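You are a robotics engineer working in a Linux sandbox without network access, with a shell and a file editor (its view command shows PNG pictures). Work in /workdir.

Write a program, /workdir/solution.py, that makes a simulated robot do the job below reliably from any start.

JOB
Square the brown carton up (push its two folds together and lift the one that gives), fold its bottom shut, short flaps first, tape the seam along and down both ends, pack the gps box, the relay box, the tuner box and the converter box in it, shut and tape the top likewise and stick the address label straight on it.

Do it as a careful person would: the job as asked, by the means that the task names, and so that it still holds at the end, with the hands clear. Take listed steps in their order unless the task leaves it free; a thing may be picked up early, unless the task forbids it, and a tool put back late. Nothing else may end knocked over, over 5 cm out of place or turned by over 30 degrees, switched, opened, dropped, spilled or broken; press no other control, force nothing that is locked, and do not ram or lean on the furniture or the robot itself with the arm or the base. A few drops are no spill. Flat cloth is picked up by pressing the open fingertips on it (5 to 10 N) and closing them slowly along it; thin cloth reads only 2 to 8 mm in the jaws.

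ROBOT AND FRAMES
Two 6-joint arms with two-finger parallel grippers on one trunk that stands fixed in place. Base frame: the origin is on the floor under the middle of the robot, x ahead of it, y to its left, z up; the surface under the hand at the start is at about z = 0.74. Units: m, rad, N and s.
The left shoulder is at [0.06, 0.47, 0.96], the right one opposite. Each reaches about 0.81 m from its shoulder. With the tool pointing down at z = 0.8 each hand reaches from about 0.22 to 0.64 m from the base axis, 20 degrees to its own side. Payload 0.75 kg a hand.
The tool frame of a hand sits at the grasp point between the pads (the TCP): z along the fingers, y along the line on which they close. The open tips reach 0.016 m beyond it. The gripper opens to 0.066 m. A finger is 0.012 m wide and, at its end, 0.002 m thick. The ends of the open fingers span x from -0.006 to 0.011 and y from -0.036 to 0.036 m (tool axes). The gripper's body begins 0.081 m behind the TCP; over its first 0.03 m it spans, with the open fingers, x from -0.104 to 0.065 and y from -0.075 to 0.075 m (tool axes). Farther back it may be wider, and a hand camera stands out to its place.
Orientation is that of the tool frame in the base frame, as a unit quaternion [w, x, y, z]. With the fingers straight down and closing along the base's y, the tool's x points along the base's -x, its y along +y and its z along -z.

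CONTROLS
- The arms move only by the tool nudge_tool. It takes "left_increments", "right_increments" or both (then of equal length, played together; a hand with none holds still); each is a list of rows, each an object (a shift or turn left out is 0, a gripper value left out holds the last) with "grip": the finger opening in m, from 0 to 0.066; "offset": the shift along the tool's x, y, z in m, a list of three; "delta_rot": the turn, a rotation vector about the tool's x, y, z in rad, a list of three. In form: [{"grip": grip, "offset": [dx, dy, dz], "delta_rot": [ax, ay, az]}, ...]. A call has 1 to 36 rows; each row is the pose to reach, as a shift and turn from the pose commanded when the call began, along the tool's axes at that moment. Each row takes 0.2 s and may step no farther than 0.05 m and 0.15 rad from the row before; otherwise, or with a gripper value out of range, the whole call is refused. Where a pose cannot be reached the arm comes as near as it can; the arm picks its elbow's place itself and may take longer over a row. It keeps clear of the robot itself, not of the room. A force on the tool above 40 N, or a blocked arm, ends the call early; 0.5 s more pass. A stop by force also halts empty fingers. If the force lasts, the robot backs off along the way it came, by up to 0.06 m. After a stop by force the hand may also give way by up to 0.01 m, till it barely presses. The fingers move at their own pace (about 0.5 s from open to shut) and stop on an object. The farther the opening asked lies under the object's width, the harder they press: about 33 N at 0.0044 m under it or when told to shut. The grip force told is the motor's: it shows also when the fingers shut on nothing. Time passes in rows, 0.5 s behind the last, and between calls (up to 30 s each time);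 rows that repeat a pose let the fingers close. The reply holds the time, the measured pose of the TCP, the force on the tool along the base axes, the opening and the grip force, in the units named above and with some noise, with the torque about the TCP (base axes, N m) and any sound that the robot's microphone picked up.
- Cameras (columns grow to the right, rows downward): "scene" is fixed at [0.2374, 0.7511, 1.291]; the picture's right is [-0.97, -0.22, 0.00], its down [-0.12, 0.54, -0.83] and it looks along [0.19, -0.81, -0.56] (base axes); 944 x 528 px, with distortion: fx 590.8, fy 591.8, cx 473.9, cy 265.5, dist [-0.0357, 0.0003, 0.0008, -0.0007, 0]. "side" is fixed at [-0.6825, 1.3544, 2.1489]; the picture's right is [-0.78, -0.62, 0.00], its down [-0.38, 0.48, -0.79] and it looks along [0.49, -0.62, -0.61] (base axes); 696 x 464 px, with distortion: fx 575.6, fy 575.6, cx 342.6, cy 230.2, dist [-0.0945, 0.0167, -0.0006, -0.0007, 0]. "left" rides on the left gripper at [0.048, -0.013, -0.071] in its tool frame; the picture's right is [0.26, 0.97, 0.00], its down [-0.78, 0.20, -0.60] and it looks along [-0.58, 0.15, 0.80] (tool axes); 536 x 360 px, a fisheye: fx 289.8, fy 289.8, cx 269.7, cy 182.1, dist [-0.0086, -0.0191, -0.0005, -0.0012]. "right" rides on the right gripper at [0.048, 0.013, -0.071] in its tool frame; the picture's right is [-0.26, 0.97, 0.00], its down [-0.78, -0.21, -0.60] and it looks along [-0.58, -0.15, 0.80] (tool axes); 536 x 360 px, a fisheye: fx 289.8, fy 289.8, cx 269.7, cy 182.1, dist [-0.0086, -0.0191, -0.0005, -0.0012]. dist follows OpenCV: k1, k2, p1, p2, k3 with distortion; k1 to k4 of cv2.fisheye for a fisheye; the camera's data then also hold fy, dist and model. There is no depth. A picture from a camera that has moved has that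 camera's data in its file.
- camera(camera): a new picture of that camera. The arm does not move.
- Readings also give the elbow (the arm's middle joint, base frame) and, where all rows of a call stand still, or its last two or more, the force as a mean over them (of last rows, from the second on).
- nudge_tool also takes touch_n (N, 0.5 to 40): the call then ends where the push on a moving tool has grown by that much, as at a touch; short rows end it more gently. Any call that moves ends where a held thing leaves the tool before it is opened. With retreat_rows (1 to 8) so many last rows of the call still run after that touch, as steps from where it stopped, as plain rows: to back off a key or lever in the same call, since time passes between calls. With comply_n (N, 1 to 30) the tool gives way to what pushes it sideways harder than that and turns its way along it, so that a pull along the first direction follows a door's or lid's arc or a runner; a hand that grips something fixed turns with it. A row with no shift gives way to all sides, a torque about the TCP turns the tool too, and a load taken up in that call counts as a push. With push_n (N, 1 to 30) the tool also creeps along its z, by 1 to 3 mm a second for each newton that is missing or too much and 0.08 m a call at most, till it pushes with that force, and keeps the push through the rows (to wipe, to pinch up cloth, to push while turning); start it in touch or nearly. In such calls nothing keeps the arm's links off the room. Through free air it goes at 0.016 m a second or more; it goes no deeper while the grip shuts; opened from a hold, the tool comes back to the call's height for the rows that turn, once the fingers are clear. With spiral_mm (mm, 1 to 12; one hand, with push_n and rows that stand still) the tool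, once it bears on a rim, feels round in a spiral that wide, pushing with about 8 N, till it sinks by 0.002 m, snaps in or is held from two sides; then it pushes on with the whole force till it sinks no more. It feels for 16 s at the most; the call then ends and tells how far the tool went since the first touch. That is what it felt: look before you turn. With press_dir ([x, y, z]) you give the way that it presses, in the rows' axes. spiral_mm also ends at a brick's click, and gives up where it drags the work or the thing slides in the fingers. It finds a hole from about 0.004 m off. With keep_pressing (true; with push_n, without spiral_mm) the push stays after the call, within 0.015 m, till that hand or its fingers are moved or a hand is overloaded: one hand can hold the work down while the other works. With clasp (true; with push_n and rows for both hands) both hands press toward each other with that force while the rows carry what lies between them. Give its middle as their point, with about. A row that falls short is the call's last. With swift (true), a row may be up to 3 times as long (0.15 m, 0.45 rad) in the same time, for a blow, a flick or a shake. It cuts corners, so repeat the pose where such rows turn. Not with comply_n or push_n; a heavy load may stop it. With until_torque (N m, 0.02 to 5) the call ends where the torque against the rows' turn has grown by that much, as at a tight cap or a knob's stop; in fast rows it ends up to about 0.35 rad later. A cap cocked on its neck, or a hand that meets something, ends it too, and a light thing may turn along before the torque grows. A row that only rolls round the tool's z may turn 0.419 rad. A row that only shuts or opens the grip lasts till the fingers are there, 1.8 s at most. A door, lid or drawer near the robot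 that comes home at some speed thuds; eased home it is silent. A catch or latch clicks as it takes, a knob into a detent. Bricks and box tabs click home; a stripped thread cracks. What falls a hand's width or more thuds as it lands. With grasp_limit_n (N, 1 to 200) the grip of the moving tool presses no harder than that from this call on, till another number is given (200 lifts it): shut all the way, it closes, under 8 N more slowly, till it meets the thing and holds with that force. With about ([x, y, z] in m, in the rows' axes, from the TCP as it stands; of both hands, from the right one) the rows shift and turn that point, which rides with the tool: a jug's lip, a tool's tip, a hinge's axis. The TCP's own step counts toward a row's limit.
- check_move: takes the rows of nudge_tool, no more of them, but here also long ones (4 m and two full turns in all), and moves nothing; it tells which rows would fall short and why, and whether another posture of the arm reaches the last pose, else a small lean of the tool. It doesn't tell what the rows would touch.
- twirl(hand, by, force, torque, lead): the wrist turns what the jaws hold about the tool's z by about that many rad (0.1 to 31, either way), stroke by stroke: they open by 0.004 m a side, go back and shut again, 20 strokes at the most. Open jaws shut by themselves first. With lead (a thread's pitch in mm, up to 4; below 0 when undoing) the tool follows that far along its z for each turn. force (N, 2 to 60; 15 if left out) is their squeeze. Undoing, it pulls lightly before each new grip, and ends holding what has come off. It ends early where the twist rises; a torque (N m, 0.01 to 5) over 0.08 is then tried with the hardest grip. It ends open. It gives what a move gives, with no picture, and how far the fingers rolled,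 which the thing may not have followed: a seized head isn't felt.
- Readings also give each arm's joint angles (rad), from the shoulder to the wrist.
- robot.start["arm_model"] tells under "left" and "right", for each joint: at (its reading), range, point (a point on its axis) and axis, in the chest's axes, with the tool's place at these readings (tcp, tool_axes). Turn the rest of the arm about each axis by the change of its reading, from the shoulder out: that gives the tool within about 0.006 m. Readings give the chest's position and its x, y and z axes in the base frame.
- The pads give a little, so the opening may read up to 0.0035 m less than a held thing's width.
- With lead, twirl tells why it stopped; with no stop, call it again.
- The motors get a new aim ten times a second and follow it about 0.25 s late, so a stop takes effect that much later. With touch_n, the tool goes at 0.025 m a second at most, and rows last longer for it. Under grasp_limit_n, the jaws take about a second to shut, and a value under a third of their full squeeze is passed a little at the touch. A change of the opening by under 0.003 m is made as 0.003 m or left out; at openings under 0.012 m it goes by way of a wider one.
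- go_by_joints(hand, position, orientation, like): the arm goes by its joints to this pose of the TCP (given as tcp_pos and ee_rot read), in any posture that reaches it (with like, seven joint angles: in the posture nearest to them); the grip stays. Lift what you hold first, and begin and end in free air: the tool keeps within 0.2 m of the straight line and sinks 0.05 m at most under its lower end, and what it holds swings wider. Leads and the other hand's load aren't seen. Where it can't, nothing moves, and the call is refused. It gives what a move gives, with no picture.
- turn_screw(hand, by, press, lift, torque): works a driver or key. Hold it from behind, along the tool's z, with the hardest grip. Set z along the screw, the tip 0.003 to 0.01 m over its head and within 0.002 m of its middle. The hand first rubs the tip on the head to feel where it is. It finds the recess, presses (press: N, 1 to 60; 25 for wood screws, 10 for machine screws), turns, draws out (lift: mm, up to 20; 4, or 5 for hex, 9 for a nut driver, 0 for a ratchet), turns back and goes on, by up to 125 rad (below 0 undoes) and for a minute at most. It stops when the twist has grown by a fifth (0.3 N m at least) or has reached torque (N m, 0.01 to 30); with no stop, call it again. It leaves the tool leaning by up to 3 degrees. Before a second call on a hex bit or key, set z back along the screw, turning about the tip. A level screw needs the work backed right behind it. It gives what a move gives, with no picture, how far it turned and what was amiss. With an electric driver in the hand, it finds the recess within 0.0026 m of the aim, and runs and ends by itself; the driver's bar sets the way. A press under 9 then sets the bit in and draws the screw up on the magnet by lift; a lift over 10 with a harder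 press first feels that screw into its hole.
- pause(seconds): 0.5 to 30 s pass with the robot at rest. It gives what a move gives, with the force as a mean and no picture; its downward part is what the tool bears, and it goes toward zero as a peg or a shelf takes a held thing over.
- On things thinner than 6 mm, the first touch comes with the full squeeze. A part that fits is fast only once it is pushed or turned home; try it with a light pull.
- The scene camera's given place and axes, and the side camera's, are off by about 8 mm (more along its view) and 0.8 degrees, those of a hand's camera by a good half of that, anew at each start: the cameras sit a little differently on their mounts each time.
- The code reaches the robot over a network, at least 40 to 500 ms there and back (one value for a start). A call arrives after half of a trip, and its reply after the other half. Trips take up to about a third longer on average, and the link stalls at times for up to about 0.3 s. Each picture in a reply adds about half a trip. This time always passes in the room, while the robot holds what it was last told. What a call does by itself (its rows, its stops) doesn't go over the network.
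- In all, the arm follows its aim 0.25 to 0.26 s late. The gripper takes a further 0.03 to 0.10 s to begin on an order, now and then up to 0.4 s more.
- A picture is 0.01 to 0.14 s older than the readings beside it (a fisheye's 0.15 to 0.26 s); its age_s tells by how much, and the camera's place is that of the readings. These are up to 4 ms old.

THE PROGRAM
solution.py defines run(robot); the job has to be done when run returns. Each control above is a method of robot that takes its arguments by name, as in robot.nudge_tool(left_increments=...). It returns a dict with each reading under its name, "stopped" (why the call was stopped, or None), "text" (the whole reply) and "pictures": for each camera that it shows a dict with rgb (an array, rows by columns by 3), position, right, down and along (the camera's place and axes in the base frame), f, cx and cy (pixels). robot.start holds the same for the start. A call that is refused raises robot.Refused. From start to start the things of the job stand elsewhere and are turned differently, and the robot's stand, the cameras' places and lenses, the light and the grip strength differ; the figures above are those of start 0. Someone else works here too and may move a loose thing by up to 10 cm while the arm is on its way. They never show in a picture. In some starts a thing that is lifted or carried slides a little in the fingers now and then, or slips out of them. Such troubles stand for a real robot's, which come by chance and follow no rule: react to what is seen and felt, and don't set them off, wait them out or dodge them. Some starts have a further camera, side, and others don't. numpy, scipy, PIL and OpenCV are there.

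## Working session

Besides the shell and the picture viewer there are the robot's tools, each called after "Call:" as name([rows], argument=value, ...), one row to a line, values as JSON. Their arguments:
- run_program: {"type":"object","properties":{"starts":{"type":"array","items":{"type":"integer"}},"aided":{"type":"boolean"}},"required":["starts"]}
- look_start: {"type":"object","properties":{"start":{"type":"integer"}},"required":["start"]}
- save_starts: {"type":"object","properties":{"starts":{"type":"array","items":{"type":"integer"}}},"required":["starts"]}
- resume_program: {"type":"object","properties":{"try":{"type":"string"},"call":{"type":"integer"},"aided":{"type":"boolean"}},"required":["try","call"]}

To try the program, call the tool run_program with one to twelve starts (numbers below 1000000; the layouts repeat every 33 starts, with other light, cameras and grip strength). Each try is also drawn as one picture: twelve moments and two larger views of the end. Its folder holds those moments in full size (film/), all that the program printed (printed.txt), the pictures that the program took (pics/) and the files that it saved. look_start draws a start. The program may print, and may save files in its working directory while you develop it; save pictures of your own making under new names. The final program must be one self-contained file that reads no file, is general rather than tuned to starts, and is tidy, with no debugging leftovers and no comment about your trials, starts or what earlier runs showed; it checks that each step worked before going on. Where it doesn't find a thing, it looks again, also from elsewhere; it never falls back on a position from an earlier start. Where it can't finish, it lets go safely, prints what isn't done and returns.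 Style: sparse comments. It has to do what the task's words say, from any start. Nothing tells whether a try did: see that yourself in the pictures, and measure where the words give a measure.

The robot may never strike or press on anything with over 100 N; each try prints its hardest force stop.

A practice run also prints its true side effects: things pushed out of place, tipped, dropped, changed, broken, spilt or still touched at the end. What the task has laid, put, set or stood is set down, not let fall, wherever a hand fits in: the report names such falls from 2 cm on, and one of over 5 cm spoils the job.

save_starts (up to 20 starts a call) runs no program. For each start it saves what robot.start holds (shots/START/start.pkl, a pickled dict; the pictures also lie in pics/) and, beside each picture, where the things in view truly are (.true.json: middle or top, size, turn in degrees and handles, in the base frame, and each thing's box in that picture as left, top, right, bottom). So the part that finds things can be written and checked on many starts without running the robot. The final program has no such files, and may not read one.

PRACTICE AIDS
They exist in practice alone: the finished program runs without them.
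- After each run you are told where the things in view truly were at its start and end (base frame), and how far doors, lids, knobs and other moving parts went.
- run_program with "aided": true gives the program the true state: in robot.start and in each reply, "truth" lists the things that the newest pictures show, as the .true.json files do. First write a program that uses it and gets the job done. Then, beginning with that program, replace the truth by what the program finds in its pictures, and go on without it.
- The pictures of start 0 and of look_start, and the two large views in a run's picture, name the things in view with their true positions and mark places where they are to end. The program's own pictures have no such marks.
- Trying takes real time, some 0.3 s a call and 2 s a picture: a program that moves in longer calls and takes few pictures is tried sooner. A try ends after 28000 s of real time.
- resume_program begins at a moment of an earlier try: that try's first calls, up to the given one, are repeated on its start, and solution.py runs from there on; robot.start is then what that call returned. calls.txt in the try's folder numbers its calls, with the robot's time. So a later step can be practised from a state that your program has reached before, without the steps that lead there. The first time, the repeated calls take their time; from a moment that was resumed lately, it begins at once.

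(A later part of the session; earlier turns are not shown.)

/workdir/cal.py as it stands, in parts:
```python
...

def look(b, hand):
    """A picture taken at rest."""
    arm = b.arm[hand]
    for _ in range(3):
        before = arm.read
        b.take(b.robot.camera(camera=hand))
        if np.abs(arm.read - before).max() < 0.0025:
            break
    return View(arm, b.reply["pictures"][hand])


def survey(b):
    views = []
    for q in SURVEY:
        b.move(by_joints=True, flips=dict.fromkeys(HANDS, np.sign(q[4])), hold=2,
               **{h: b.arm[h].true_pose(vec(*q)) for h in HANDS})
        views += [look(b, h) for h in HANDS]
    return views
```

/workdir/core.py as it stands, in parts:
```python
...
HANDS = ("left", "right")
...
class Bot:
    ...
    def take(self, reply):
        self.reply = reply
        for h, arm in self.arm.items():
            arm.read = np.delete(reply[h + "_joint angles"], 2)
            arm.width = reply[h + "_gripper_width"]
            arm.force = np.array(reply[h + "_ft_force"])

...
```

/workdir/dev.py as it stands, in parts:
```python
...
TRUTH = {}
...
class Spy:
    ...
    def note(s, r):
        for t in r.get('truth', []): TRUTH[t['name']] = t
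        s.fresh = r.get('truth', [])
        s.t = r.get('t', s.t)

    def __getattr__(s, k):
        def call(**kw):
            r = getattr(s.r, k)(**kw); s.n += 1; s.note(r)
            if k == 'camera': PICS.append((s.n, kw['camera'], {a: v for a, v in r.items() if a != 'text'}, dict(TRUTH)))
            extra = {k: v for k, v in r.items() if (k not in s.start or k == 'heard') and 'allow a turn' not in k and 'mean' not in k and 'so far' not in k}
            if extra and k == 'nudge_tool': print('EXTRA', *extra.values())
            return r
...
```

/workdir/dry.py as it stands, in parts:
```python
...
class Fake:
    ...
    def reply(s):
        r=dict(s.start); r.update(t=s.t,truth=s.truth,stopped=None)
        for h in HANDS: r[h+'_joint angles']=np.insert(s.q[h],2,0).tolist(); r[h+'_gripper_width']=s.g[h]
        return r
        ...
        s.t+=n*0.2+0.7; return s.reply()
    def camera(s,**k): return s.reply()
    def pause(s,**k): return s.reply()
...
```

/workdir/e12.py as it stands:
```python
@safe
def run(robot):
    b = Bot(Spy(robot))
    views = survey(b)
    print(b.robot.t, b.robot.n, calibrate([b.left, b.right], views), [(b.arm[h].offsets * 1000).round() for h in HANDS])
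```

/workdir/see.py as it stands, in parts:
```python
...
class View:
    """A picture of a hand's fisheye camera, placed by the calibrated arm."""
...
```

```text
start 3: the program ran to its end; ended at 4 s after 4 calls; force stops 0; side effects: none; picture: runs/112_start3/film.png
truly, at the start (base frame, m): brown carton middle [0.408, -0.013, 0.742], turned -90.0 degrees; gps box middle [0.491, 0.372, 0.76], turned 149.0 degrees; brown carton inside top [0.363, -0.013, 0.818], turned -90.0 degrees; relay box middle [0.41, 0.412, 0.757], turned 149.0 degrees; tuner box middle [0.429, 0.265, 0.756], turned 149.0 degrees; converter box middle [0.346, 0.308, 0.762], turned 149.0 degrees; address label middle [0.342, -0.528, 0.815], turned -90.0 degrees; brown carton front bottom flap middle [0.319, -0.013, 0.742], turned to 0.0 degrees (shut 90.0, open 0.0); brown carton left bottom flap middle [0.323, 0.022, 0.748], turned to 0.0 degrees (shut 90.0, open 0.0); brown carton back bottom flap middle [0.319, -0.163, 0.751], turned to 0.0 degrees (shut 90.0, open 0.0); brown carton left wall middle [0.408, 0.022, 0.748], turned to 2.0 degrees (shut 90.0, open 0.0); brown carton back wall middle [0.408, -0.163, 0.751], turned to 178.0 degrees (shut 90.0, open 0.0); brown carton front top flap middle [0.497, -0.013, 0.742], turned to 0.0 degrees (shut 90.0, open 0.0); brown carton left top flap middle [0.493, 0.022, 0.748], turned to 0.0 degrees (shut 90.0, open 0.0); brown carton back top flap middle [0.497, -0.163, 0.751], turned to 0.0 degrees (shut 90.0, open 0.0); black order tray middle [0.417, 0.337, 0.747], turned 149.0 degrees
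truly, at the end (base frame, m): brown carton middle [0.408, -0.013, 0.742], turned -90.0 degrees; gps box middle [0.491, 0.372, 0.76], turned 149.0 degrees; brown carton inside top [0.363, -0.013, 0.818], turned -90.0 degrees; relay box middle [0.41, 0.412, 0.757], turned 149.0 degrees; tuner box middle [0.429, 0.265, 0.756], turned 149.0 degrees; converter box middle [0.346, 0.308, 0.762], turned 149.0 degrees; address label middle [0.342, -0.528, 0.815], turned -90.0 degrees; brown carton back wall middle [0.408, -0.163, 0.751], turned to 178.0 degrees (shut 90.0, open 0.0); brown carton back bottom flap middle [0.319, -0.163, 0.751], turned to 0.0 degrees (shut 90.0, open 0.0); brown carton back top flap middle [0.497, -0.163, 0.751], turned to 0.0 degrees (shut 90.0, open 0.0); brown carton left wall middle [0.408, 0.022, 0.748], turned to 2.0 degrees (shut 90.0, open 0.0); brown carton left bottom flap middle [0.323, 0.022, 0.748], turned to 0.0 degrees (shut 90.0, open 0.0); brown carton left top flap middle [0.493, 0.022, 0.748], turned to 0.0 degrees (shut 90.0, open 0.0); black order tray middle [0.417, 0.337, 0.747], turned 149.0 degrees; brown carton front bottom flap middle [0.319, -0.013, 0.742], turned to 0.0 degrees (shut 90.0, open 0.0); red tape gun middle [0.438, -0.378, 0.769], turned 0.0 degrees
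truly, parts that move: brown carton front bottom flap turns from 90 (shut) to 0 (open) degrees: 0 at the start, 0 to 0 on the way, 0 at the end; brown carton left bottom flap turns from 90 (shut) to 0 (open) degrees: 0 at the start, 0 to 0 on the way, 0 at the end; brown carton back bottom flap turns from 90 (shut) to 0 (open) degrees: 0 at the start, 0 to 0 on the way, 0 at the end; brown carton left wall turns from 90 (shut) to 0 (open) degrees: 2 at the start, 2 to 2 on the way, 2 at the end; brown carton back wall turns from 90 (shut) to 0 (open) degrees: 178 at the start, 178 to 178 on the way, 178 at the end; brown carton front top flap turns from 90 (shut) to 0 (open) degrees: 0 at the start, 0 to 0 on the way, 0 at the end; brown carton left top flap turns from 90 (shut) to 0 (open) degrees: 0 at the start, 0 to 0 on the way, 0 at the end; brown carton back top flap turns from 90 (shut) to 0 (open) degrees: 0 at the start, 0 to 0 on the way, 0 at the end
['413,run', '581,run', '576,survey', '565,look', '233,take'] KeyError: 'left_joint angles'

start 4: the program ran to its end; ended at 4 s after 4 calls; force stops 0; side effects: none; picture: runs/112_start4/film.png
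truly, at the start (base frame, m): brown carton middle [0.407, 0.009, 0.742], turned -67.0 degrees; gps box middle [0.373, 0.245, 0.76], turned -9.0 degrees; brown carton inside top [0.366, -0.009, 0.818], turned -67.0 degrees; relay box middle [0.463, 0.239, 0.757], turned -9.0 degrees; tuner box middle [0.389, 0.367, 0.756], turned -9.0 degrees; converter box middle [0.482, 0.359, 0.762], turned -9.0 degrees; address label middle [0.326, -0.479, 0.815], turned -83.0 degrees; black order tray middle [0.428, 0.305, 0.747], turned -9.0 degrees; brown carton left top flap middle [0.471, 0.075, 0.748], turned to 0.0 degrees (shut 90.0, open 0.0); brown carton left wall middle [0.393, 0.041, 0.748], turned to 2.0 degrees (shut 90.0, open 0.0); brown carton left bottom flap middle [0.315, 0.007, 0.748], turned to 0.0 degrees (shut 90.0, open 0.0); brown carton front top flap middle [0.489, 0.044, 0.742], turned to 0.0 degrees (shut 90.0, open 0.0); brown carton front bottom flap middle [0.326, -0.027, 0.742], turned to 0.0 degrees (shut 90.0, open 0.0); brown carton back bottom flap middle [0.385, -0.164, 0.751], turned to 0.0 degrees (shut 90.0, open 0.0); brown carton back wall middle [0.467, -0.129, 0.751], turned to 178.0 degrees (shut 90.0, open 0.0); brown carton back top flap middle [0.548, -0.094, 0.751], turned to 0.0 degrees (shut 90.0, open 0.0)
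truly, at the end (base frame, m): brown carton middle [0.407, 0.009, 0.742], turned -67.0 degrees; gps box middle [0.373, 0.245, 0.76], turned -9.0 degrees; brown carton inside top [0.366, -0.009, 0.818], turned -67.0 degrees; relay box middle [0.463, 0.239, 0.757], turned -9.0 degrees; tuner box middle [0.389, 0.367, 0.756], turned -9.0 degrees; converter box middle [0.482, 0.359, 0.762], turned -9.0 degrees; address label middle [0.326, -0.479, 0.815], turned -83.0 degrees; brown carton back bottom flap middle [0.385, -0.164, 0.751], turned to 0.0 degrees (shut 90.0, open 0.0); brown carton back wall middle [0.467, -0.129, 0.751], turned to 178.0 degrees (shut 90.0, open 0.0); brown carton left top flap middle [0.471, 0.075, 0.748], turned to 0.0 degrees (shut 90.0, open 0.0); brown carton left wall middle [0.393, 0.041, 0.748], turned to 2.0 degrees (shut 90.0, open 0.0); red tape gun middle [0.481, -0.305, 0.769], turned 4.0 degrees; black order tray middle [0.428, 0.305, 0.747], turned -9.0 degrees; brown carton back top flap middle [0.548, -0.094, 0.751], turned to 0.0 degrees (shut 90.0, open 0.0); brown carton front top flap middle [0.489, 0.044, 0.742], turned to 0.0 degrees (shut 90.0, open 0.0); brown carton front bottom flap middle [0.326, -0.027, 0.742], turned to 0.0 degrees (shut 90.0, open 0.0)
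truly, parts that move: brown carton left top flap turns from 90 (shut) to 0 (open) degrees: 0 at the start, 0 to 0 on the way, 0 at the end; brown carton left wall turns from 90 (shut) to 0 (open) degrees: 2 at the start, 2 to 2 on the way, 2 at the end; brown carton left bottom flap turns from 90 (shut) to 0 (open) degrees: 0 at the start, 0 to 0 on the way, 0 at the end; brown carton front top flap turns from 90 (shut) to 0 (open) degrees: 0 at the start, 0 to 0 on the way, 0 at the end; brown carton front bottom flap turns from 90 (shut) to 0 (open) degrees: 0 at the start, 0 to 0 on the way, 0 at the end; brown carton back bottom flap turns from 90 (shut) to 0 (open) degrees: 0 at the start, 0 to 0 on the way, 0 at the end; brown carton back wall turns from 90 (shut) to 0 (open) degrees: 178 at the start, 178 to 178 on the way, 178 at the end; brown carton back top flap turns from 90 (shut) to 0 (open) degrees: 0 at the start, 0 to 0 on the way, 0 at the end
['413,run', '581,run', '576,survey', '565,look', '233,take'] KeyError: 'left_joint angles'

start 12: the program ran to its end; ended at 4 s after 4 calls; force stops 0; side effects: none; picture: runs/112_start12/film.png
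truly, at the start (base frame, m): brown carton middle [0.452, 0.027, 0.742], turned -91.0 degrees; gps box middle [0.509, 0.283, 0.76], turned 24.0 degrees; brown carton inside top [0.407, 0.027, 0.818], turned -91.0 degrees; relay box middle [0.588, 0.327, 0.757], turned 24.0 degrees; tuner box middle [0.456, 0.394, 0.756], turned 24.0 degrees; converter box middle [0.538, 0.439, 0.762], turned 24.0 degrees; address label middle [0.432, -0.503, 0.815], turned -113.0 degrees; brown carton back bottom flap middle [0.36, -0.122, 0.751], turned to 0.0 degrees (shut 90.0, open 0.0); brown carton back wall middle [0.449, -0.123, 0.751], turned to 178.0 degrees (shut 90.0, open 0.0); brown carton front bottom flap middle [0.363, 0.028, 0.742], turned to 0.0 degrees (shut 90.0, open 0.0); brown carton left bottom flap middle [0.367, 0.063, 0.748], turned to 0.0 degrees (shut 90.0, open 0.0); brown carton left wall middle [0.452, 0.062, 0.748], turned to 2.0 degrees (shut 90.0, open 0.0); brown carton back top flap middle [0.538, -0.124, 0.751], turned to 0.0 degrees (shut 90.0, open 0.0); brown carton front top flap middle [0.54, 0.025, 0.742], turned to 0.0 degrees (shut 90.0, open 0.0); brown carton left top flap middle [0.537, 0.061, 0.748], turned to 0.0 degrees (shut 90.0, open 0.0); black order tray middle [0.522, 0.364, 0.747], turned 24.0 degrees
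truly, at the end (base frame, m): brown carton middle [0.452, 0.027, 0.742], turned -91.0 degrees; gps box middle [0.509, 0.283, 0.76], turned 24.0 degrees; brown carton inside top [0.407, 0.027, 0.818], turned -91.0 degrees; relay box middle [0.588, 0.327, 0.757], turned 24.0 degrees; tuner box middle [0.456, 0.394, 0.756], turned 24.0 degrees; converter box middle [0.538, 0.439, 0.762], turned 24.0 degrees; address label middle [0.432, -0.503, 0.815], turned -113.0 degrees; brown carton back bottom flap middle [0.36, -0.122, 0.751], turned to 0.0 degrees (shut 90.0, open 0.0); brown carton back wall middle [0.449, -0.123, 0.751], turned to 178.0 degrees (shut 90.0, open 0.0); brown carton left bottom flap middle [0.367, 0.063, 0.748], turned to 0.0 degrees (shut 90.0, open 0.0); brown carton left wall middle [0.452, 0.062, 0.748], turned to 2.0 degrees (shut 90.0, open 0.0); brown carton back top flap middle [0.538, -0.124, 0.751], turned to 0.0 degrees (shut 90.0, open 0.0); brown carton front bottom flap middle [0.363, 0.028, 0.742], turned to 0.0 degrees (shut 90.0, open 0.0); brown carton left top flap middle [0.537, 0.061, 0.748], turned to 0.0 degrees (shut 90.0, open 0.0); brown carton front top flap middle [0.54, 0.025, 0.742], turned to 0.0 degrees (shut 90.0, open 0.0); red tape gun middle [0.588, -0.313, 0.769], turned -4.0 degrees
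truly, parts that move: brown carton back bottom flap turns from 90 (shut) to 0 (open) degrees: 0 at the start, 0 to 0 on the way, 0 at the end; brown carton back wall turns from 90 (shut) to 0 (open) degrees: 178 at the start, 178 to 178 on the way, 178 at the end; brown carton front bottom flap turns from 90 (shut) to 0 (open) degrees: 0 at the start, 0 to 0 on the way, 0 at the end; brown carton left bottom flap turns from 90 (shut) to 0 (open) degrees: 0 at the start, 0 to 0 on the way, 0 at the end; brown carton left wall turns from 90 (shut) to 0 (open) degrees: 2 at the start, 2 to 2 on the way, 2 at the end; brown carton back top flap turns from 90 (shut) to 0 (open) degrees: 0 at the start, 0 to 0 on the way, 0 at the end; brown carton front top flap turns from 90 (shut) to 0 (open) degrees: 0 at the start, 0 to 0 on the way, 0 at the end; brown carton left top flap turns from 90 (shut) to 0 (open) degrees: 0 at the start, 0 to 0 on the way, 0 at the end
['413,run', '581,run', '576,survey', '565,look', '233,take'] KeyError: 'left_joint angles'

start 17: the program ran to its end; ended at 3 s after 4 calls; force stops 0; side effects: none; picture: runs/112_start17/film.png
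truly, at the start (base frame, m): brown carton middle [0.479, 0.036, 0.742], turned -91.0 degrees; gps box middle [0.455, 0.324, 0.76], turned -39.0 degrees; brown carton inside top [0.435, 0.037, 0.818], turned -91.0 degrees; relay box middle [0.53, 0.273, 0.757], turned -39.0 degrees; tuner box middle [0.531, 0.421, 0.756], turned -39.0 degrees; converter box middle [0.607, 0.368, 0.762], turned -39.0 degrees; address label middle [0.448, -0.494, 0.815], turned -85.0 degrees; brown carton back bottom flap middle [0.387, -0.112, 0.751], turned to 0.0 degrees (shut 90.0, open 0.0); brown carton front bottom flap middle [0.391, 0.038, 0.742], turned to 0.0 degrees (shut 90.0, open 0.0); brown carton back wall middle [0.476, -0.114, 0.751], turned to 178.0 degrees (shut 90.0, open 0.0); brown carton left bottom flap middle [0.395, 0.073, 0.748], turned to 0.0 degrees (shut 90.0, open 0.0); brown carton left wall middle [0.48, 0.071, 0.748], turned to 2.0 degrees (shut 90.0, open 0.0); brown carton back top flap middle [0.565, -0.116, 0.751], turned to 0.0 degrees (shut 90.0, open 0.0); black order tray middle [0.533, 0.348, 0.747], turned -39.0 degrees; brown carton front top flap middle [0.568, 0.034, 0.742], turned to 0.0 degrees (shut 90.0, open 0.0); brown carton left top flap middle [0.565, 0.069, 0.748], turned to 0.0 degrees (shut 90.0, open 0.0)
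truly, at the end (base frame, m): brown carton middle [0.479, 0.036, 0.742], turned -91.0 degrees; gps box middle [0.455, 0.324, 0.76], turned -39.0 degrees; brown carton inside top [0.435, 0.037, 0.818], turned -91.0 degrees; relay box middle [0.53, 0.273, 0.757], turned -39.0 degrees; tuner box middle [0.531, 0.421, 0.756], turned -39.0 degrees; converter box middle [0.607, 0.368, 0.762], turned -39.0 degrees; address label middle [0.448, -0.494, 0.815], turned -85.0 degrees; brown carton back bottom flap middle [0.387, -0.112, 0.751], turned to 0.0 degrees (shut 90.0, open 0.0); brown carton back wall middle [0.476, -0.114, 0.751], turned to 178.0 degrees (shut 90.0, open 0.0); brown carton left bottom flap middle [0.395, 0.073, 0.748], turned to 0.0 degrees (shut 90.0, open 0.0); brown carton left wall middle [0.48, 0.071, 0.748], turned to 2.0 degrees (shut 90.0, open 0.0); brown carton front bottom flap middle [0.391, 0.038, 0.742], turned to 0.0 degrees (shut 90.0, open 0.0); brown carton back top flap middle [0.565, -0.116, 0.751], turned to 0.0 degrees (shut 90.0, open 0.0); brown carton left top flap middle [0.565, 0.069, 0.748], turned to 0.0 degrees (shut 90.0, open 0.0); brown carton front top flap middle [0.568, 0.034, 0.742], turned to 0.0 degrees (shut 90.0, open 0.0); red tape gun middle [0.584, -0.307, 0.769], turned 5.0 degrees
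truly, parts that move: brown carton back bottom flap turns from 90 (shut) to 0 (open) degrees: 0 at the start, 0 to 0 on the way, 0 at the end; brown carton front bottom flap turns from 90 (shut) to 0 (open) degrees: 0 at the start, 0 to 0 on the way, 0 at the end; brown carton back wall turns from 90 (shut) to 0 (open) degrees: 178 at the start, 178 to 178 on the way, 178 at the end; brown carton left bottom flap turns from 90 (shut) to 0 (open) degrees: 0 at the start, 0 to 0 on the way, 0 at the end; brown carton left wall turns from 90 (shut) to 0 (open) degrees: 2 at the start, 2 to 2 on the way, 2 at the end; brown carton back top flap turns from 90 (shut) to 0 (open) degrees: 0 at the start, 0 to 0 on the way, 0 at the end; brown carton front top flap turns from 90 (shut) to 0 (open) degrees: 0 at the start, 0 to 0 on the way, 0 at the end; brown carton left top flap turns from 90 (shut) to 0 (open) degrees: 0 at the start, 0 to 0 on the way, 0 at the end
['413,run', '581,run', '576,survey', '565,look', '233,take'] KeyError: 'left_joint angles'

start 19: the program ran to its end; ended at 4 s after 4 calls; force stops 0; side effects: none; picture: runs/112_start19/film.png
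truly, at the start (base frame, m): brown carton middle [0.405, 0.036, 0.742], turned -89.0 degrees; gps box middle [0.515, 0.409, 0.76], turned -178.0 degrees; brown carton inside top [0.361, 0.035, 0.818], turned -89.0 degrees; relay box middle [0.426, 0.398, 0.757], turned -178.0 degrees; tuner box middle [0.522, 0.286, 0.756], turned -178.0 degrees; converter box middle [0.43, 0.276, 0.762], turned -178.0 degrees; address label middle [0.371, -0.496, 0.815], turned -83.0 degrees; black order tray middle [0.473, 0.339, 0.747], turned -178.0 degrees; brown carton back bottom flap middle [0.32, -0.116, 0.751], turned to 0.0 degrees (shut 90.0, open 0.0); brown carton front bottom flap middle [0.317, 0.034, 0.742], turned to 0.0 degrees (shut 90.0, open 0.0); brown carton left bottom flap middle [0.32, 0.069, 0.748], turned to 0.0 degrees (shut 90.0, open 0.0); brown carton back wall middle [0.409, -0.114, 0.751], turned to 178.0 degrees (shut 90.0, open 0.0); brown carton left wall middle [0.404, 0.071, 0.748], turned to 2.0 degrees (shut 90.0, open 0.0); brown carton left top flap middle [0.489, 0.073, 0.748], turned to 0.0 degrees (shut 90.0, open 0.0); brown carton back top flap middle [0.498, -0.111, 0.751], turned to 0.0 degrees (shut 90.0, open 0.0); brown carton front top flap middle [0.494, 0.038, 0.742], turned to 0.0 degrees (shut 90.0, open 0.0)
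truly, at the end (base frame, m): brown carton middle [0.405, 0.036, 0.742], turned -89.0 degrees; gps box middle [0.515, 0.409, 0.76], turned -178.0 degrees; brown carton inside top [0.361, 0.035, 0.818], turned -89.0 degrees; relay box middle [0.426, 0.398, 0.757], turned -178.0 degrees; tuner box middle [0.522, 0.286, 0.756], turned -178.0 degrees; converter box middle [0.43, 0.276, 0.762], turned -178.0 degrees; address label middle [0.371, -0.496, 0.815], turned -83.0 degrees; brown carton back wall middle [0.409, -0.114, 0.751], turned to 178.0 degrees (shut 90.0, open 0.0); brown carton left wall middle [0.404, 0.071, 0.748], turned to 2.0 degrees (shut 90.0, open 0.0); brown carton back bottom flap middle [0.32, -0.116, 0.751], turned to 0.0 degrees (shut 90.0, open 0.0); brown carton back top flap middle [0.498, -0.111, 0.751], turned to 0.0 degrees (shut 90.0, open 0.0); brown carton left bottom flap middle [0.32, 0.069, 0.748], turned to 0.0 degrees (shut 90.0, open 0.0); brown carton left top flap middle [0.489, 0.073, 0.748], turned to 0.0 degrees (shut 90.0, open 0.0); red tape gun middle [0.512, -0.311, 0.769], turned 4.0 degrees; brown carton front bottom flap middle [0.317, 0.034, 0.742], turned to 0.0 degrees (shut 90.0, open 0.0); brown carton front top flap middle [0.494, 0.038, 0.742], turned to 0.0 degrees (shut 90.0, open 0.0)
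truly, parts that move: brown carton back bottom flap turns from 90 (shut) to 0 (open) degrees: 0 at the start, 0 to 0 on the way, 0 at the end; brown carton front bottom flap turns from 90 (shut) to 0 (open) degrees: 0 at the start, 0 to 0 on the way, 0 at the end; brown carton left bottom flap turns from 90 (shut) to 0 (open) degrees: 0 at the start, 0 to 0 on the way, 0 at the end; brown carton back wall turns from 90 (shut) to 0 (open) degrees: 178 at the start, 178 to 178 on the way, 178 at the end; brown carton left wall turns from 90 (shut) to 0 (open) degrees: 2 at the start, 2 to 2 on the way, 2 at the end; brown carton left top flap turns from 90 (shut) to 0 (open) degrees: 0 at the start, 0 to 0 on the way, 0 at the end; brown carton back top flap turns from 90 (shut) to 0 (open) degrees: 0 at the start, 0 to 0 on the way, 0 at the end; brown carton front top flap turns from 90 (shut) to 0 (open) degrees: 0 at the start, 0 to 0 on the way, 0 at the end
['413,run', '581,run', '576,survey', '565,look', '233,take'] KeyError: 'left_joint angles'

start 20: the program ran to its end; ended at 5 s after 4 calls; force stops 0; side effects: none; picture: runs/112_start20/film.png
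truly, at the start (base frame, m): brown carton middle [0.379, 0.019, 0.742], turned -94.0 degrees; gps box middle [0.502, 0.4, 0.76], turned 154.0 degrees; brown carton inside top [0.335, 0.022, 0.818], turned -94.0 degrees; relay box middle [0.418, 0.432, 0.757], turned 154.0 degrees; tuner box middle [0.451, 0.288, 0.756], turned 154.0 degrees; converter box middle [0.365, 0.322, 0.762], turned 154.0 degrees; address label middle [0.328, -0.473, 0.815], turned -96.0 degrees; brown carton back bottom flap middle [0.279, -0.124, 0.751], turned to 0.0 degrees (shut 90.0, open 0.0); brown carton back wall middle [0.368, -0.131, 0.751], turned to 178.0 degrees (shut 90.0, open 0.0); brown carton front bottom flap middle [0.291, 0.026, 0.742], turned to 0.0 degrees (shut 90.0, open 0.0); brown carton left bottom flap middle [0.297, 0.06, 0.748], turned to 0.0 degrees (shut 90.0, open 0.0); black order tray middle [0.432, 0.359, 0.747], turned 154.0 degrees; brown carton left wall middle [0.382, 0.054, 0.748], turned to 2.0 degrees (shut 90.0, open 0.0); brown carton back top flap middle [0.456, -0.138, 0.751], turned to 0.0 degrees (shut 90.0, open 0.0); brown carton front top flap middle [0.468, 0.012, 0.742], turned to 0.0 degrees (shut 90.0, open 0.0); brown carton left top flap middle [0.467, 0.047, 0.748], turned to 0.0 degrees (shut 90.0, open 0.0)
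truly, at the end (base frame, m): brown carton middle [0.379, 0.019, 0.742], turned -94.0 degrees; gps box middle [0.502, 0.4, 0.76], turned 154.0 degrees; brown carton inside top [0.335, 0.022, 0.818], turned -94.0 degrees; relay box middle [0.418, 0.432, 0.757], turned 154.0 degrees; tuner box middle [0.451, 0.288, 0.756], turned 154.0 degrees; converter box middle [0.365, 0.322, 0.762], turned 154.0 degrees; address label middle [0.328, -0.473, 0.815], turned -96.0 degrees; brown carton back wall middle [0.368, -0.131, 0.751], turned to 178.0 degrees (shut 90.0, open 0.0); brown carton back top flap middle [0.456, -0.138, 0.751], turned to 0.0 degrees (shut 90.0, open 0.0); brown carton back bottom flap middle [0.279, -0.124, 0.751], turned to 0.0 degrees (shut 90.0, open 0.0); brown carton left wall middle [0.382, 0.054, 0.748], turned to 2.0 degrees (shut 90.0, open 0.0); brown carton left top flap middle [0.467, 0.047, 0.748], turned to 0.0 degrees (shut 90.0, open 0.0); red tape gun middle [0.487, -0.308, 0.769], turned -2.0 degrees; brown carton left bottom flap middle [0.297, 0.06, 0.748], turned to 0.0 degrees (shut 90.0, open 0.0); brown carton front top flap middle [0.468, 0.012, 0.742], turned to 0.0 degrees (shut 90.0, open 0.0); brown carton front bottom flap middle [0.291, 0.026, 0.742], turned to 0.0 degrees (shut 90.0, open 0.0)
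truly, parts that move: brown carton back bottom flap turns from 90 (shut) to 0 (open) degrees: 0 at the start, 0 to 0 on the way, 0 at the end; brown carton back wall turns from 90 (shut) to 0 (open) degrees: 178 at the start, 178 to 178 on the way, 178 at the end; brown carton front bottom flap turns from 90 (shut) to 0 (open) degrees: 0 at the start, 0 to 0 on the way, 0 at the end; brown carton left bottom flap turns from 90 (shut) to 0 (open) degrees: 0 at the start, 0 to 0 on the way, 0 at the end; brown carton left wall turns from 90 (shut) to 0 (open) degrees: 2 at the start, 2 to 2 on the way, 2 at the end; brown carton back top flap turns from 90 (shut) to 0 (open) degrees: 0 at the start, 0 to 0 on the way, 0 at the end; brown carton front top flap turns from 90 (shut) to 0 (open) degrees: 0 at the start, 0 to 0 on the way, 0 at the end; brown carton left top flap turns from 90 (shut) to 0 (open) degrees: 0 at the start, 0 to 0 on the way, 0 at the end
['413,run', '581,run', '576,survey', '565,look', '233,take'] KeyError: 'left_joint angles'

start 23: the program ran to its end; ended at 4 s after 4 calls; force stops 0; side effects: none; picture: runs/112_start23/film.png
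truly, at the start (base frame, m): brown carton middle [0.362, 0.028, 0.742], turned -66.0 degrees; gps box middle [0.419, 0.431, 0.76], turned -136.0 degrees; brown carton inside top [0.321, 0.01, 0.818], turned -66.0 degrees; relay box middle [0.36, 0.363, 0.757], turned -136.0 degrees; tuner box middle [0.507, 0.345, 0.756], turned -136.0 degrees; converter box middle [0.445, 0.275, 0.762], turned -136.0 degrees; address label middle [0.327, -0.485, 0.815], turned -113.0 degrees; brown carton back wall middle [0.423, -0.109, 0.751], turned to 178.0 degrees (shut 90.0, open 0.0); brown carton back bottom flap middle [0.342, -0.145, 0.751], turned to 0.0 degrees (shut 90.0, open 0.0); brown carton front bottom flap middle [0.281, -0.008, 0.742], turned to 0.0 degrees (shut 90.0, open 0.0); brown carton left wall middle [0.348, 0.06, 0.748], turned to 2.0 degrees (shut 90.0, open 0.0); brown carton left bottom flap middle [0.27, 0.026, 0.748], turned to 0.0 degrees (shut 90.0, open 0.0); black order tray middle [0.434, 0.351, 0.747], turned -136.0 degrees; brown carton left top flap middle [0.426, 0.094, 0.748], turned to 0.0 degrees (shut 90.0, open 0.0); brown carton back top flap middle [0.504, -0.073, 0.751], turned to 0.0 degrees (shut 90.0, open 0.0); brown carton front top flap middle [0.444, 0.064, 0.742], turned to 0.0 degrees (shut 90.0, open 0.0)
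truly, at the end (base frame, m): brown carton middle [0.362, 0.028, 0.742], turned -66.0 degrees; gps box middle [0.419, 0.431, 0.76], turned -136.0 degrees; brown carton inside top [0.321, 0.01, 0.818], turned -66.0 degrees; relay box middle [0.36, 0.363, 0.757], turned -136.0 degrees; tuner box middle [0.507, 0.345, 0.756], turned -136.0 degrees; converter box middle [0.445, 0.275, 0.762], turned -136.0 degrees; address label middle [0.327, -0.485, 0.815], turned -113.0 degrees; brown carton back wall middle [0.423, -0.109, 0.751], turned to 178.0 degrees (shut 90.0, open 0.0); brown carton back bottom flap middle [0.342, -0.145, 0.751], turned to 0.0 degrees (shut 90.0, open 0.0); brown carton left top flap middle [0.426, 0.094, 0.748], turned to 0.0 degrees (shut 90.0, open 0.0); red tape gun middle [0.44, -0.296, 0.769], turned -10.0 degrees; brown carton left wall middle [0.348, 0.06, 0.748], turned to 2.0 degrees (shut 90.0, open 0.0); brown carton front top flap middle [0.444, 0.064, 0.742], turned to 0.0 degrees (shut 90.0, open 0.0); brown carton back top flap middle [0.504, -0.073, 0.751], turned to 0.0 degrees (shut 90.0, open 0.0); brown carton left bottom flap middle [0.27, 0.026, 0.748], turned to 0.0 degrees (shut 90.0, open 0.0); black order tray middle [0.434, 0.351, 0.747], turned -136.0 degrees
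truly, parts that move: brown carton back wall turns from 90 (shut) to 0 (open) degrees: 178 at the start, 178 to 178 on the way, 178 at the end; brown carton back bottom flap turns from 90 (shut) to 0 (open) degrees: 0 at the start, 0 to 0 on the way, 0 at the end; brown carton front bottom flap turns from 90 (shut) to 0 (open) degrees: 0 at the start, 0 to 0 on the way, 0 at the end; brown carton left wall turns from 90 (shut) to 0 (open) degrees: 2 at the start, 2 to 2 on the way, 2 at the end; brown carton left bottom flap turns from 90 (shut) to 0 (open) degrees: 0 at the start, 0 to 0 on the way, 0 at the end; brown carton left top flap turns from 90 (shut) to 0 (open) degrees: 0 at the start, 0 to 0 on the way, 0 at the end; brown carton back top flap turns from 90 (shut) to 0 (open) degrees: 0 at the start, 0 to 0 on the way, 0 at the end; brown carton front top flap turns from 90 (shut) to 0 (open) degrees: 0 at the start, 0 to 0 on the way, 0 at the end
['413,run', '581,run', '576,survey', '565,look', '233,take'] KeyError: 'left_joint angles'

start 25: the program ran to its end; ended at 4 s after 4 calls; force stops 0; side effects: none; picture: runs/112_start25/film.png
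truly, at the start (base frame, m): brown carton middle [0.404, 0.039, 0.742], turned -77.0 degrees; gps box middle [0.396, 0.326, 0.76], turned -20.0 degrees; brown carton inside top [0.36, 0.028, 0.818], turned -77.0 degrees; relay box middle [0.483, 0.303, 0.757], turned -20.0 degrees; tuner box middle [0.436, 0.443, 0.756], turned -20.0 degrees; converter box middle [0.526, 0.417, 0.762], turned -20.0 degrees; address label middle [0.377, -0.506, 0.815], turned -72.0 degrees; black order tray middle [0.462, 0.375, 0.747], turned -20.0 degrees; brown carton back bottom flap middle [0.352, -0.128, 0.751], turned to 0.0 degrees (shut 90.0, open 0.0); brown carton front bottom flap middle [0.317, 0.018, 0.742], turned to 0.0 degrees (shut 90.0, open 0.0); brown carton left bottom flap middle [0.313, 0.053, 0.748], turned to 0.0 degrees (shut 90.0, open 0.0); brown carton back wall middle [0.438, -0.107, 0.751], turned to 178.0 degrees (shut 90.0, open 0.0); brown carton left wall middle [0.396, 0.073, 0.748], turned to 2.0 degrees (shut 90.0, open 0.0); brown carton back top flap middle [0.525, -0.087, 0.751], turned to 0.0 degrees (shut 90.0, open 0.0); brown carton left top flap middle [0.478, 0.092, 0.748], turned to 0.0 degrees (shut 90.0, open 0.0); brown carton front top flap middle [0.49, 0.059, 0.742], turned to 0.0 degrees (shut 90.0, open 0.0)
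truly, at the end (base frame, m): brown carton middle [0.404, 0.039, 0.742], turned -77.0 degrees; gps box middle [0.396, 0.326, 0.76], turned -20.0 degrees; brown carton inside top [0.36, 0.028, 0.818], turned -77.0 degrees; relay box middle [0.483, 0.303, 0.757], turned -20.0 degrees; tuner box middle [0.436, 0.443, 0.756], turned -20.0 degrees; converter box middle [0.526, 0.417, 0.762], turned -20.0 degrees; address label middle [0.377, -0.506, 0.815], turned -72.0 degrees; brown carton back bottom flap middle [0.352, -0.128, 0.751], turned to 0.0 degrees (shut 90.0, open 0.0); brown carton back wall middle [0.438, -0.107, 0.751], turned to 178.0 degrees (shut 90.0, open 0.0); brown carton left wall middle [0.396, 0.073, 0.748], turned to 2.0 degrees (shut 90.0, open 0.0); brown carton left top flap middle [0.478, 0.092, 0.748], turned to 0.0 degrees (shut 90.0, open 0.0); red tape gun middle [0.491, -0.288, 0.769], turned -1.0 degrees; brown carton left bottom flap middle [0.313, 0.053, 0.748], turned to 0.0 degrees (shut 90.0, open 0.0); brown carton back top flap middle [0.525, -0.087, 0.751], turned to 0.0 degrees (shut 90.0, open 0.0); brown carton front top flap middle [0.49, 0.059, 0.742], turned to 0.0 degrees (shut 90.0, open 0.0); brown carton front bottom flap middle [0.317, 0.018, 0.742], turned to 0.0 degrees (shut 90.0, open 0.0)
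truly, parts that move: brown carton back bottom flap turns from 90 (shut) to 0 (open) degrees: 0 at the start, 0 to 0 on the way, 0 at the end; brown carton front bottom flap turns from 90 (shut) to 0 (open) degrees: 0 at the start, 0 to 0 on the way, 0 at the end; brown carton left bottom flap turns from 90 (shut) to 0 (open) degrees: 0 at the start, 0 to 0 on the way, 0 at the end; brown carton back wall turns from 90 (shut) to 0 (open) degrees: 178 at the start, 178 to 178 on the way, 178 at the end; brown carton left wall turns from 90 (shut) to 0 (open) degrees: 2 at the start, 2 to 2 on the way, 2 at the end; brown carton back top flap turns from 90 (shut) to 0 (open) degrees: 0 at the start, 0 to 0 on the way, 0 at the end; brown carton left top flap turns from 90 (shut) to 0 (open) degrees: 0 at the start, 0 to 0 on the way, 0 at the end; brown carton front top flap turns from 90 (shut) to 0 (open) degrees: 0 at the start, 0 to 0 on the way, 0 at the end
['413,run', '581,run', '576,survey', '565,look', '233,take'] KeyError: 'left_joint angles'

start 28: the program ran to its end; ended at 4 s after 4 calls; force stops 0; side effects: none; picture: runs/112_start28/film.png
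truly, at the start (base frame, m): brown carton middle [0.421, -0.009, 0.742], turned -76.0 degrees; gps box middle [0.417, 0.345, 0.76], turned -95.0 degrees; brown carton inside top [0.378, -0.019, 0.818], turned -76.0 degrees; relay box middle [0.417, 0.254, 0.757], turned -95.0 degrees; tuner box middle [0.54, 0.336, 0.756], turned -95.0 degrees; converter box middle [0.538, 0.243, 0.762], turned -95.0 degrees; address label middle [0.384, -0.556, 0.815], turned -79.0 degrees; black order tray middle [0.481, 0.294, 0.747], turned -95.0 degrees; brown carton back bottom flap middle [0.37, -0.175, 0.751], turned to 0.0 degrees (shut 90.0, open 0.0); brown carton front bottom flap middle [0.335, -0.03, 0.742], turned to 0.0 degrees (shut 90.0, open 0.0); brown carton left bottom flap middle [0.33, 0.006, 0.748], turned to 0.0 degrees (shut 90.0, open 0.0); brown carton back wall middle [0.456, -0.154, 0.751], turned to 178.0 degrees (shut 90.0, open 0.0); brown carton right bottom flap middle [0.382, -0.208, 0.744], turned to -0.0 degrees (shut 90.0, open 0.0); brown carton left wall middle [0.413, 0.025, 0.748], turned to 2.0 degrees (shut 90.0, open 0.0); brown carton back top flap middle [0.543, -0.134, 0.751], turned to 0.0 degrees (shut 90.0, open 0.0); brown carton front top flap middle [0.507, 0.012, 0.742], turned to 0.0 degrees (shut 90.0, open 0.0)
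truly, at the end (base frame, m): brown carton middle [0.421, -0.009, 0.742], turned -76.0 degrees; gps box middle [0.417, 0.345, 0.76], turned -95.0 degrees; brown carton inside top [0.378, -0.019, 0.818], turned -76.0 degrees; relay box middle [0.417, 0.254, 0.757], turned -95.0 degrees; tuner box middle [0.54, 0.336, 0.756], turned -95.0 degrees; converter box middle [0.538, 0.243, 0.762], turned -95.0 degrees; address label middle [0.384, -0.556, 0.815], turned -79.0 degrees; brown carton back bottom flap middle [0.37, -0.175, 0.751], turned to 0.0 degrees (shut 90.0, open 0.0); brown carton back wall middle [0.456, -0.154, 0.751], turned to 178.0 degrees (shut 90.0, open 0.0); brown carton right bottom flap middle [0.382, -0.208, 0.744], turned to -0.0 degrees (shut 90.0, open 0.0); brown carton left wall middle [0.413, 0.025, 0.748], turned to 2.0 degrees (shut 90.0, open 0.0); brown carton back top flap middle [0.543, -0.134, 0.751], turned to 0.0 degrees (shut 90.0, open 0.0); brown carton left top flap middle [0.495, 0.045, 0.748], turned to 0.0 degrees (shut 90.0, open 0.0); brown carton front bottom flap middle [0.335, -0.03, 0.742], turned to 0.0 degrees (shut 90.0, open 0.0); black order tray middle [0.481, 0.294, 0.747], turned -95.0 degrees; brown carton left bottom flap middle [0.33, 0.006, 0.748], turned to 0.0 degrees (shut 90.0, open 0.0)
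truly, parts that move: brown carton back bottom flap turns from 90 (shut) to 0 (open) degrees: 0 at the start, 0 to 0 on the way, 0 at the end; brown carton front bottom flap turns from 90 (shut) to 0 (open) degrees: 0 at the start, 0 to 0 on the way, 0 at the end; brown carton left bottom flap turns from 90 (shut) to 0 (open) degrees: 0 at the start, 0 to 0 on the way, 0 at the end; brown carton back wall turns from 90 (shut) to 0 (open) degrees: 178 at the start, 178 to 178 on the way, 178 at the end; brown carton right bottom flap turns from 90 (shut) to 0 (open) degrees: -0 at the start, -0 to -0 on the way, -0 at the end; brown carton left wall turns from 90 (shut) to 0 (open) degrees: 2 at the start, 2 to 2 on the way, 2 at the end; brown carton back top flap turns from 90 (shut) to 0 (open) degrees: 0 at the start, 0 to 0 on the way, 0 at the end; brown carton front top flap turns from 90 (shut) to 0 (open) degrees: 0 at the start, 0 to 0 on the way, 0 at the end
['413,run', '581,run', '576,survey', '565,look', '233,take'] KeyError: 'left_joint angles'
```

```bash
cd /workdir && python3 - <<'E'
s=open('cal.py').read()
a=s.index("def look(b"); e=s.index("def survey")
s=s[:a]+'''def look(b, *hands):
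    """Pictures taken at rest."""
    b.take(b.robot.pause(seconds=0.5))
    return [View(b.arm[h], b.robot.camera(camera=h)["pictures"][h]) for h in hands]


'''+s[e:]
s=s.replace("views += [look(b, h) for h in HANDS]","views += look(b, *HANDS)").replace("np.sign(q[4])), hold=2,","np.sign(q[4])),")
open('cal.py','w').write(s)
s=open('dev.py').read()
s=s.replace("PICS.append((s.n, kw['camera'], {a: v for a, v in r.items() if a != 'text'}, dict(TRUTH)))","PICS.append((s.n, kw['camera'], r['pictures'][kw['camera']], s.last, dict(TRUTH), [t['name'] for t in s.fresh]))")
s=s.replace("        s.t = r.get('t', s.t)","        s.t = r.get('t', s.t)\n        if 'left_tcp_pos' in r: s.last = {k: v for k, v in r.items() if k.startswith(HANDS)}")
open('dev.py','w').write(s)
s=open('dry.py').read()
s=s.replace("def camera(s,**k): return s.reply()","def camera(s,**k): return {k:v for k,v in s.reply().items() if k in ('pictures','truth','text')}")
open('dry.py','w').write(s)
E
./mk see.py cal.py e12.py; python3 dry.py 2>&1 | cut -c1-200
```

```text
32.0 42 186 [array([  8.,  42.,  -5.,  15.,  10., -36.]), array([ 21.,  36.,  22., -21.,  30.,  10.])]
left moment 11.3@2 |q4|min 0.01@25 q3max 1.62@22 q5max 2.26@13
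right moment 11.3@2 |q4|min 0.01@25 q3max 1.62@22 q5max 2.26@13
```

Call:
run_program(starts=[34], aided=true)

```text
start 34: the program ran to its end; ended at 43 s after 42 calls; force stops 0; side effects: none; picture: runs/113_start34/film.png
truly, at the start (base frame, m): brown carton middle [0.462, 0.041, 0.742], turned -86.0 degrees; gps box middle [0.508, 0.296, 0.76], turned 106.0 degrees; brown carton inside top [0.418, 0.038, 0.818], turned -86.0 degrees; relay box middle [0.475, 0.381, 0.757], turned 106.0 degrees; tuner box middle [0.39, 0.26, 0.756], turned 106.0 degrees; converter box middle [0.358, 0.347, 0.762], turned 106.0 degrees; address label middle [0.334, -0.519, 0.815], turned -104.0 degrees; brown carton back bottom flap middle [0.385, -0.115, 0.751], turned to 0.0 degrees (shut 90.0, open 0.0); brown carton front bottom flap middle [0.373, 0.034, 0.742], turned to 0.0 degrees (shut 90.0, open 0.0); brown carton left bottom flap middle [0.375, 0.07, 0.748], turned to 0.0 degrees (shut 90.0, open 0.0); brown carton right bottom flap middle [0.392, -0.15, 0.744], turned to -0.0 degrees (shut 90.0, open 0.0); black order tray middle [0.43, 0.321, 0.747], turned 106.0 degrees; brown carton back wall middle [0.474, -0.108, 0.751], turned to 178.0 degrees (shut 90.0, open 0.0); brown carton left wall middle [0.459, 0.076, 0.748], turned to 2.0 degrees (shut 90.0, open 0.0); brown carton left top flap middle [0.544, 0.083, 0.748], turned to 0.0 degrees (shut 90.0, open 0.0); brown carton back top flap middle [0.562, -0.101, 0.751], turned to 0.0 degrees (shut 90.0, open 0.0)
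truly, at the end (base frame, m): brown carton middle [0.462, 0.041, 0.742], turned -86.0 degrees; gps box middle [0.508, 0.296, 0.76], turned 106.0 degrees; brown carton inside top [0.418, 0.038, 0.818], turned -86.0 degrees; relay box middle [0.475, 0.381, 0.757], turned 106.0 degrees; tuner box middle [0.39, 0.26, 0.756], turned 106.0 degrees; converter box middle [0.358, 0.347, 0.762], turned 106.0 degrees; address label middle [0.334, -0.519, 0.815], turned -104.0 degrees; red tape gun middle [0.431, -0.304, 0.769], turned -2.0 degrees; black order tray middle [0.43, 0.321, 0.747], turned 106.0 degrees; brown carton right bottom flap middle [0.392, -0.15, 0.744], turned to -0.0 degrees (shut 90.0, open 0.0); brown carton back bottom flap middle [0.385, -0.115, 0.751], turned to 0.0 degrees (shut 90.0, open 0.0); brown carton back wall middle [0.474, -0.108, 0.751], turned to 178.0 degrees (shut 90.0, open 0.0); brown carton left bottom flap middle [0.375, 0.07, 0.748], turned to 0.0 degrees (shut 90.0, open 0.0); label feeder middle [0.36, -0.526, 0.777], turned -104.0 degrees; brown carton left wall middle [0.459, 0.076, 0.748], turned to 2.0 degrees (shut 90.0, open 0.0); brown carton front bottom flap middle [0.373, 0.034, 0.742], turned to 0.0 degrees (shut 90.0, open 0.0)
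truly, parts that move: brown carton back bottom flap turns from 90 (shut) to 0 (open) degrees: 0 at the start, 0 to 0 on the way, 0 at the end; brown carton front bottom flap turns from 90 (shut) to 0 (open) degrees: 0 at the start, 0 to 0 on the way, 0 at the end; brown carton left bottom flap turns from 90 (shut) to 0 (open) degrees: 0 at the start, 0 to 0 on the way, 0 at the end; brown carton right bottom flap turns from 90 (shut) to 0 (open) degrees: -0 at the start, -0 to -0 on the way, -0 at the end; brown carton back wall turns from 90 (shut) to 0 (open) degrees: 178 at the start, 178 to 178 on the way, 178 at the end; brown carton left wall turns from 90 (shut) to 0 (open) degrees: 2 at the start, 2 to 2 on the way, 2 at the end; brown carton left top flap turns from 90 (shut) to 0 (open) degrees: 0 at the start, 0 to 0 on the way, 0 at the end; brown carton back top flap turns from 90 (shut) to 0 (open) degrees: 0 at the start, 0 to 0 on the way, 0 at the end
43.1 42 4262 [array([ -1.,  -3.,  -0.,  14., -18.,  34.]), array([ -1.,  -6.,  -1., -13.,   8.,  41.])]
```

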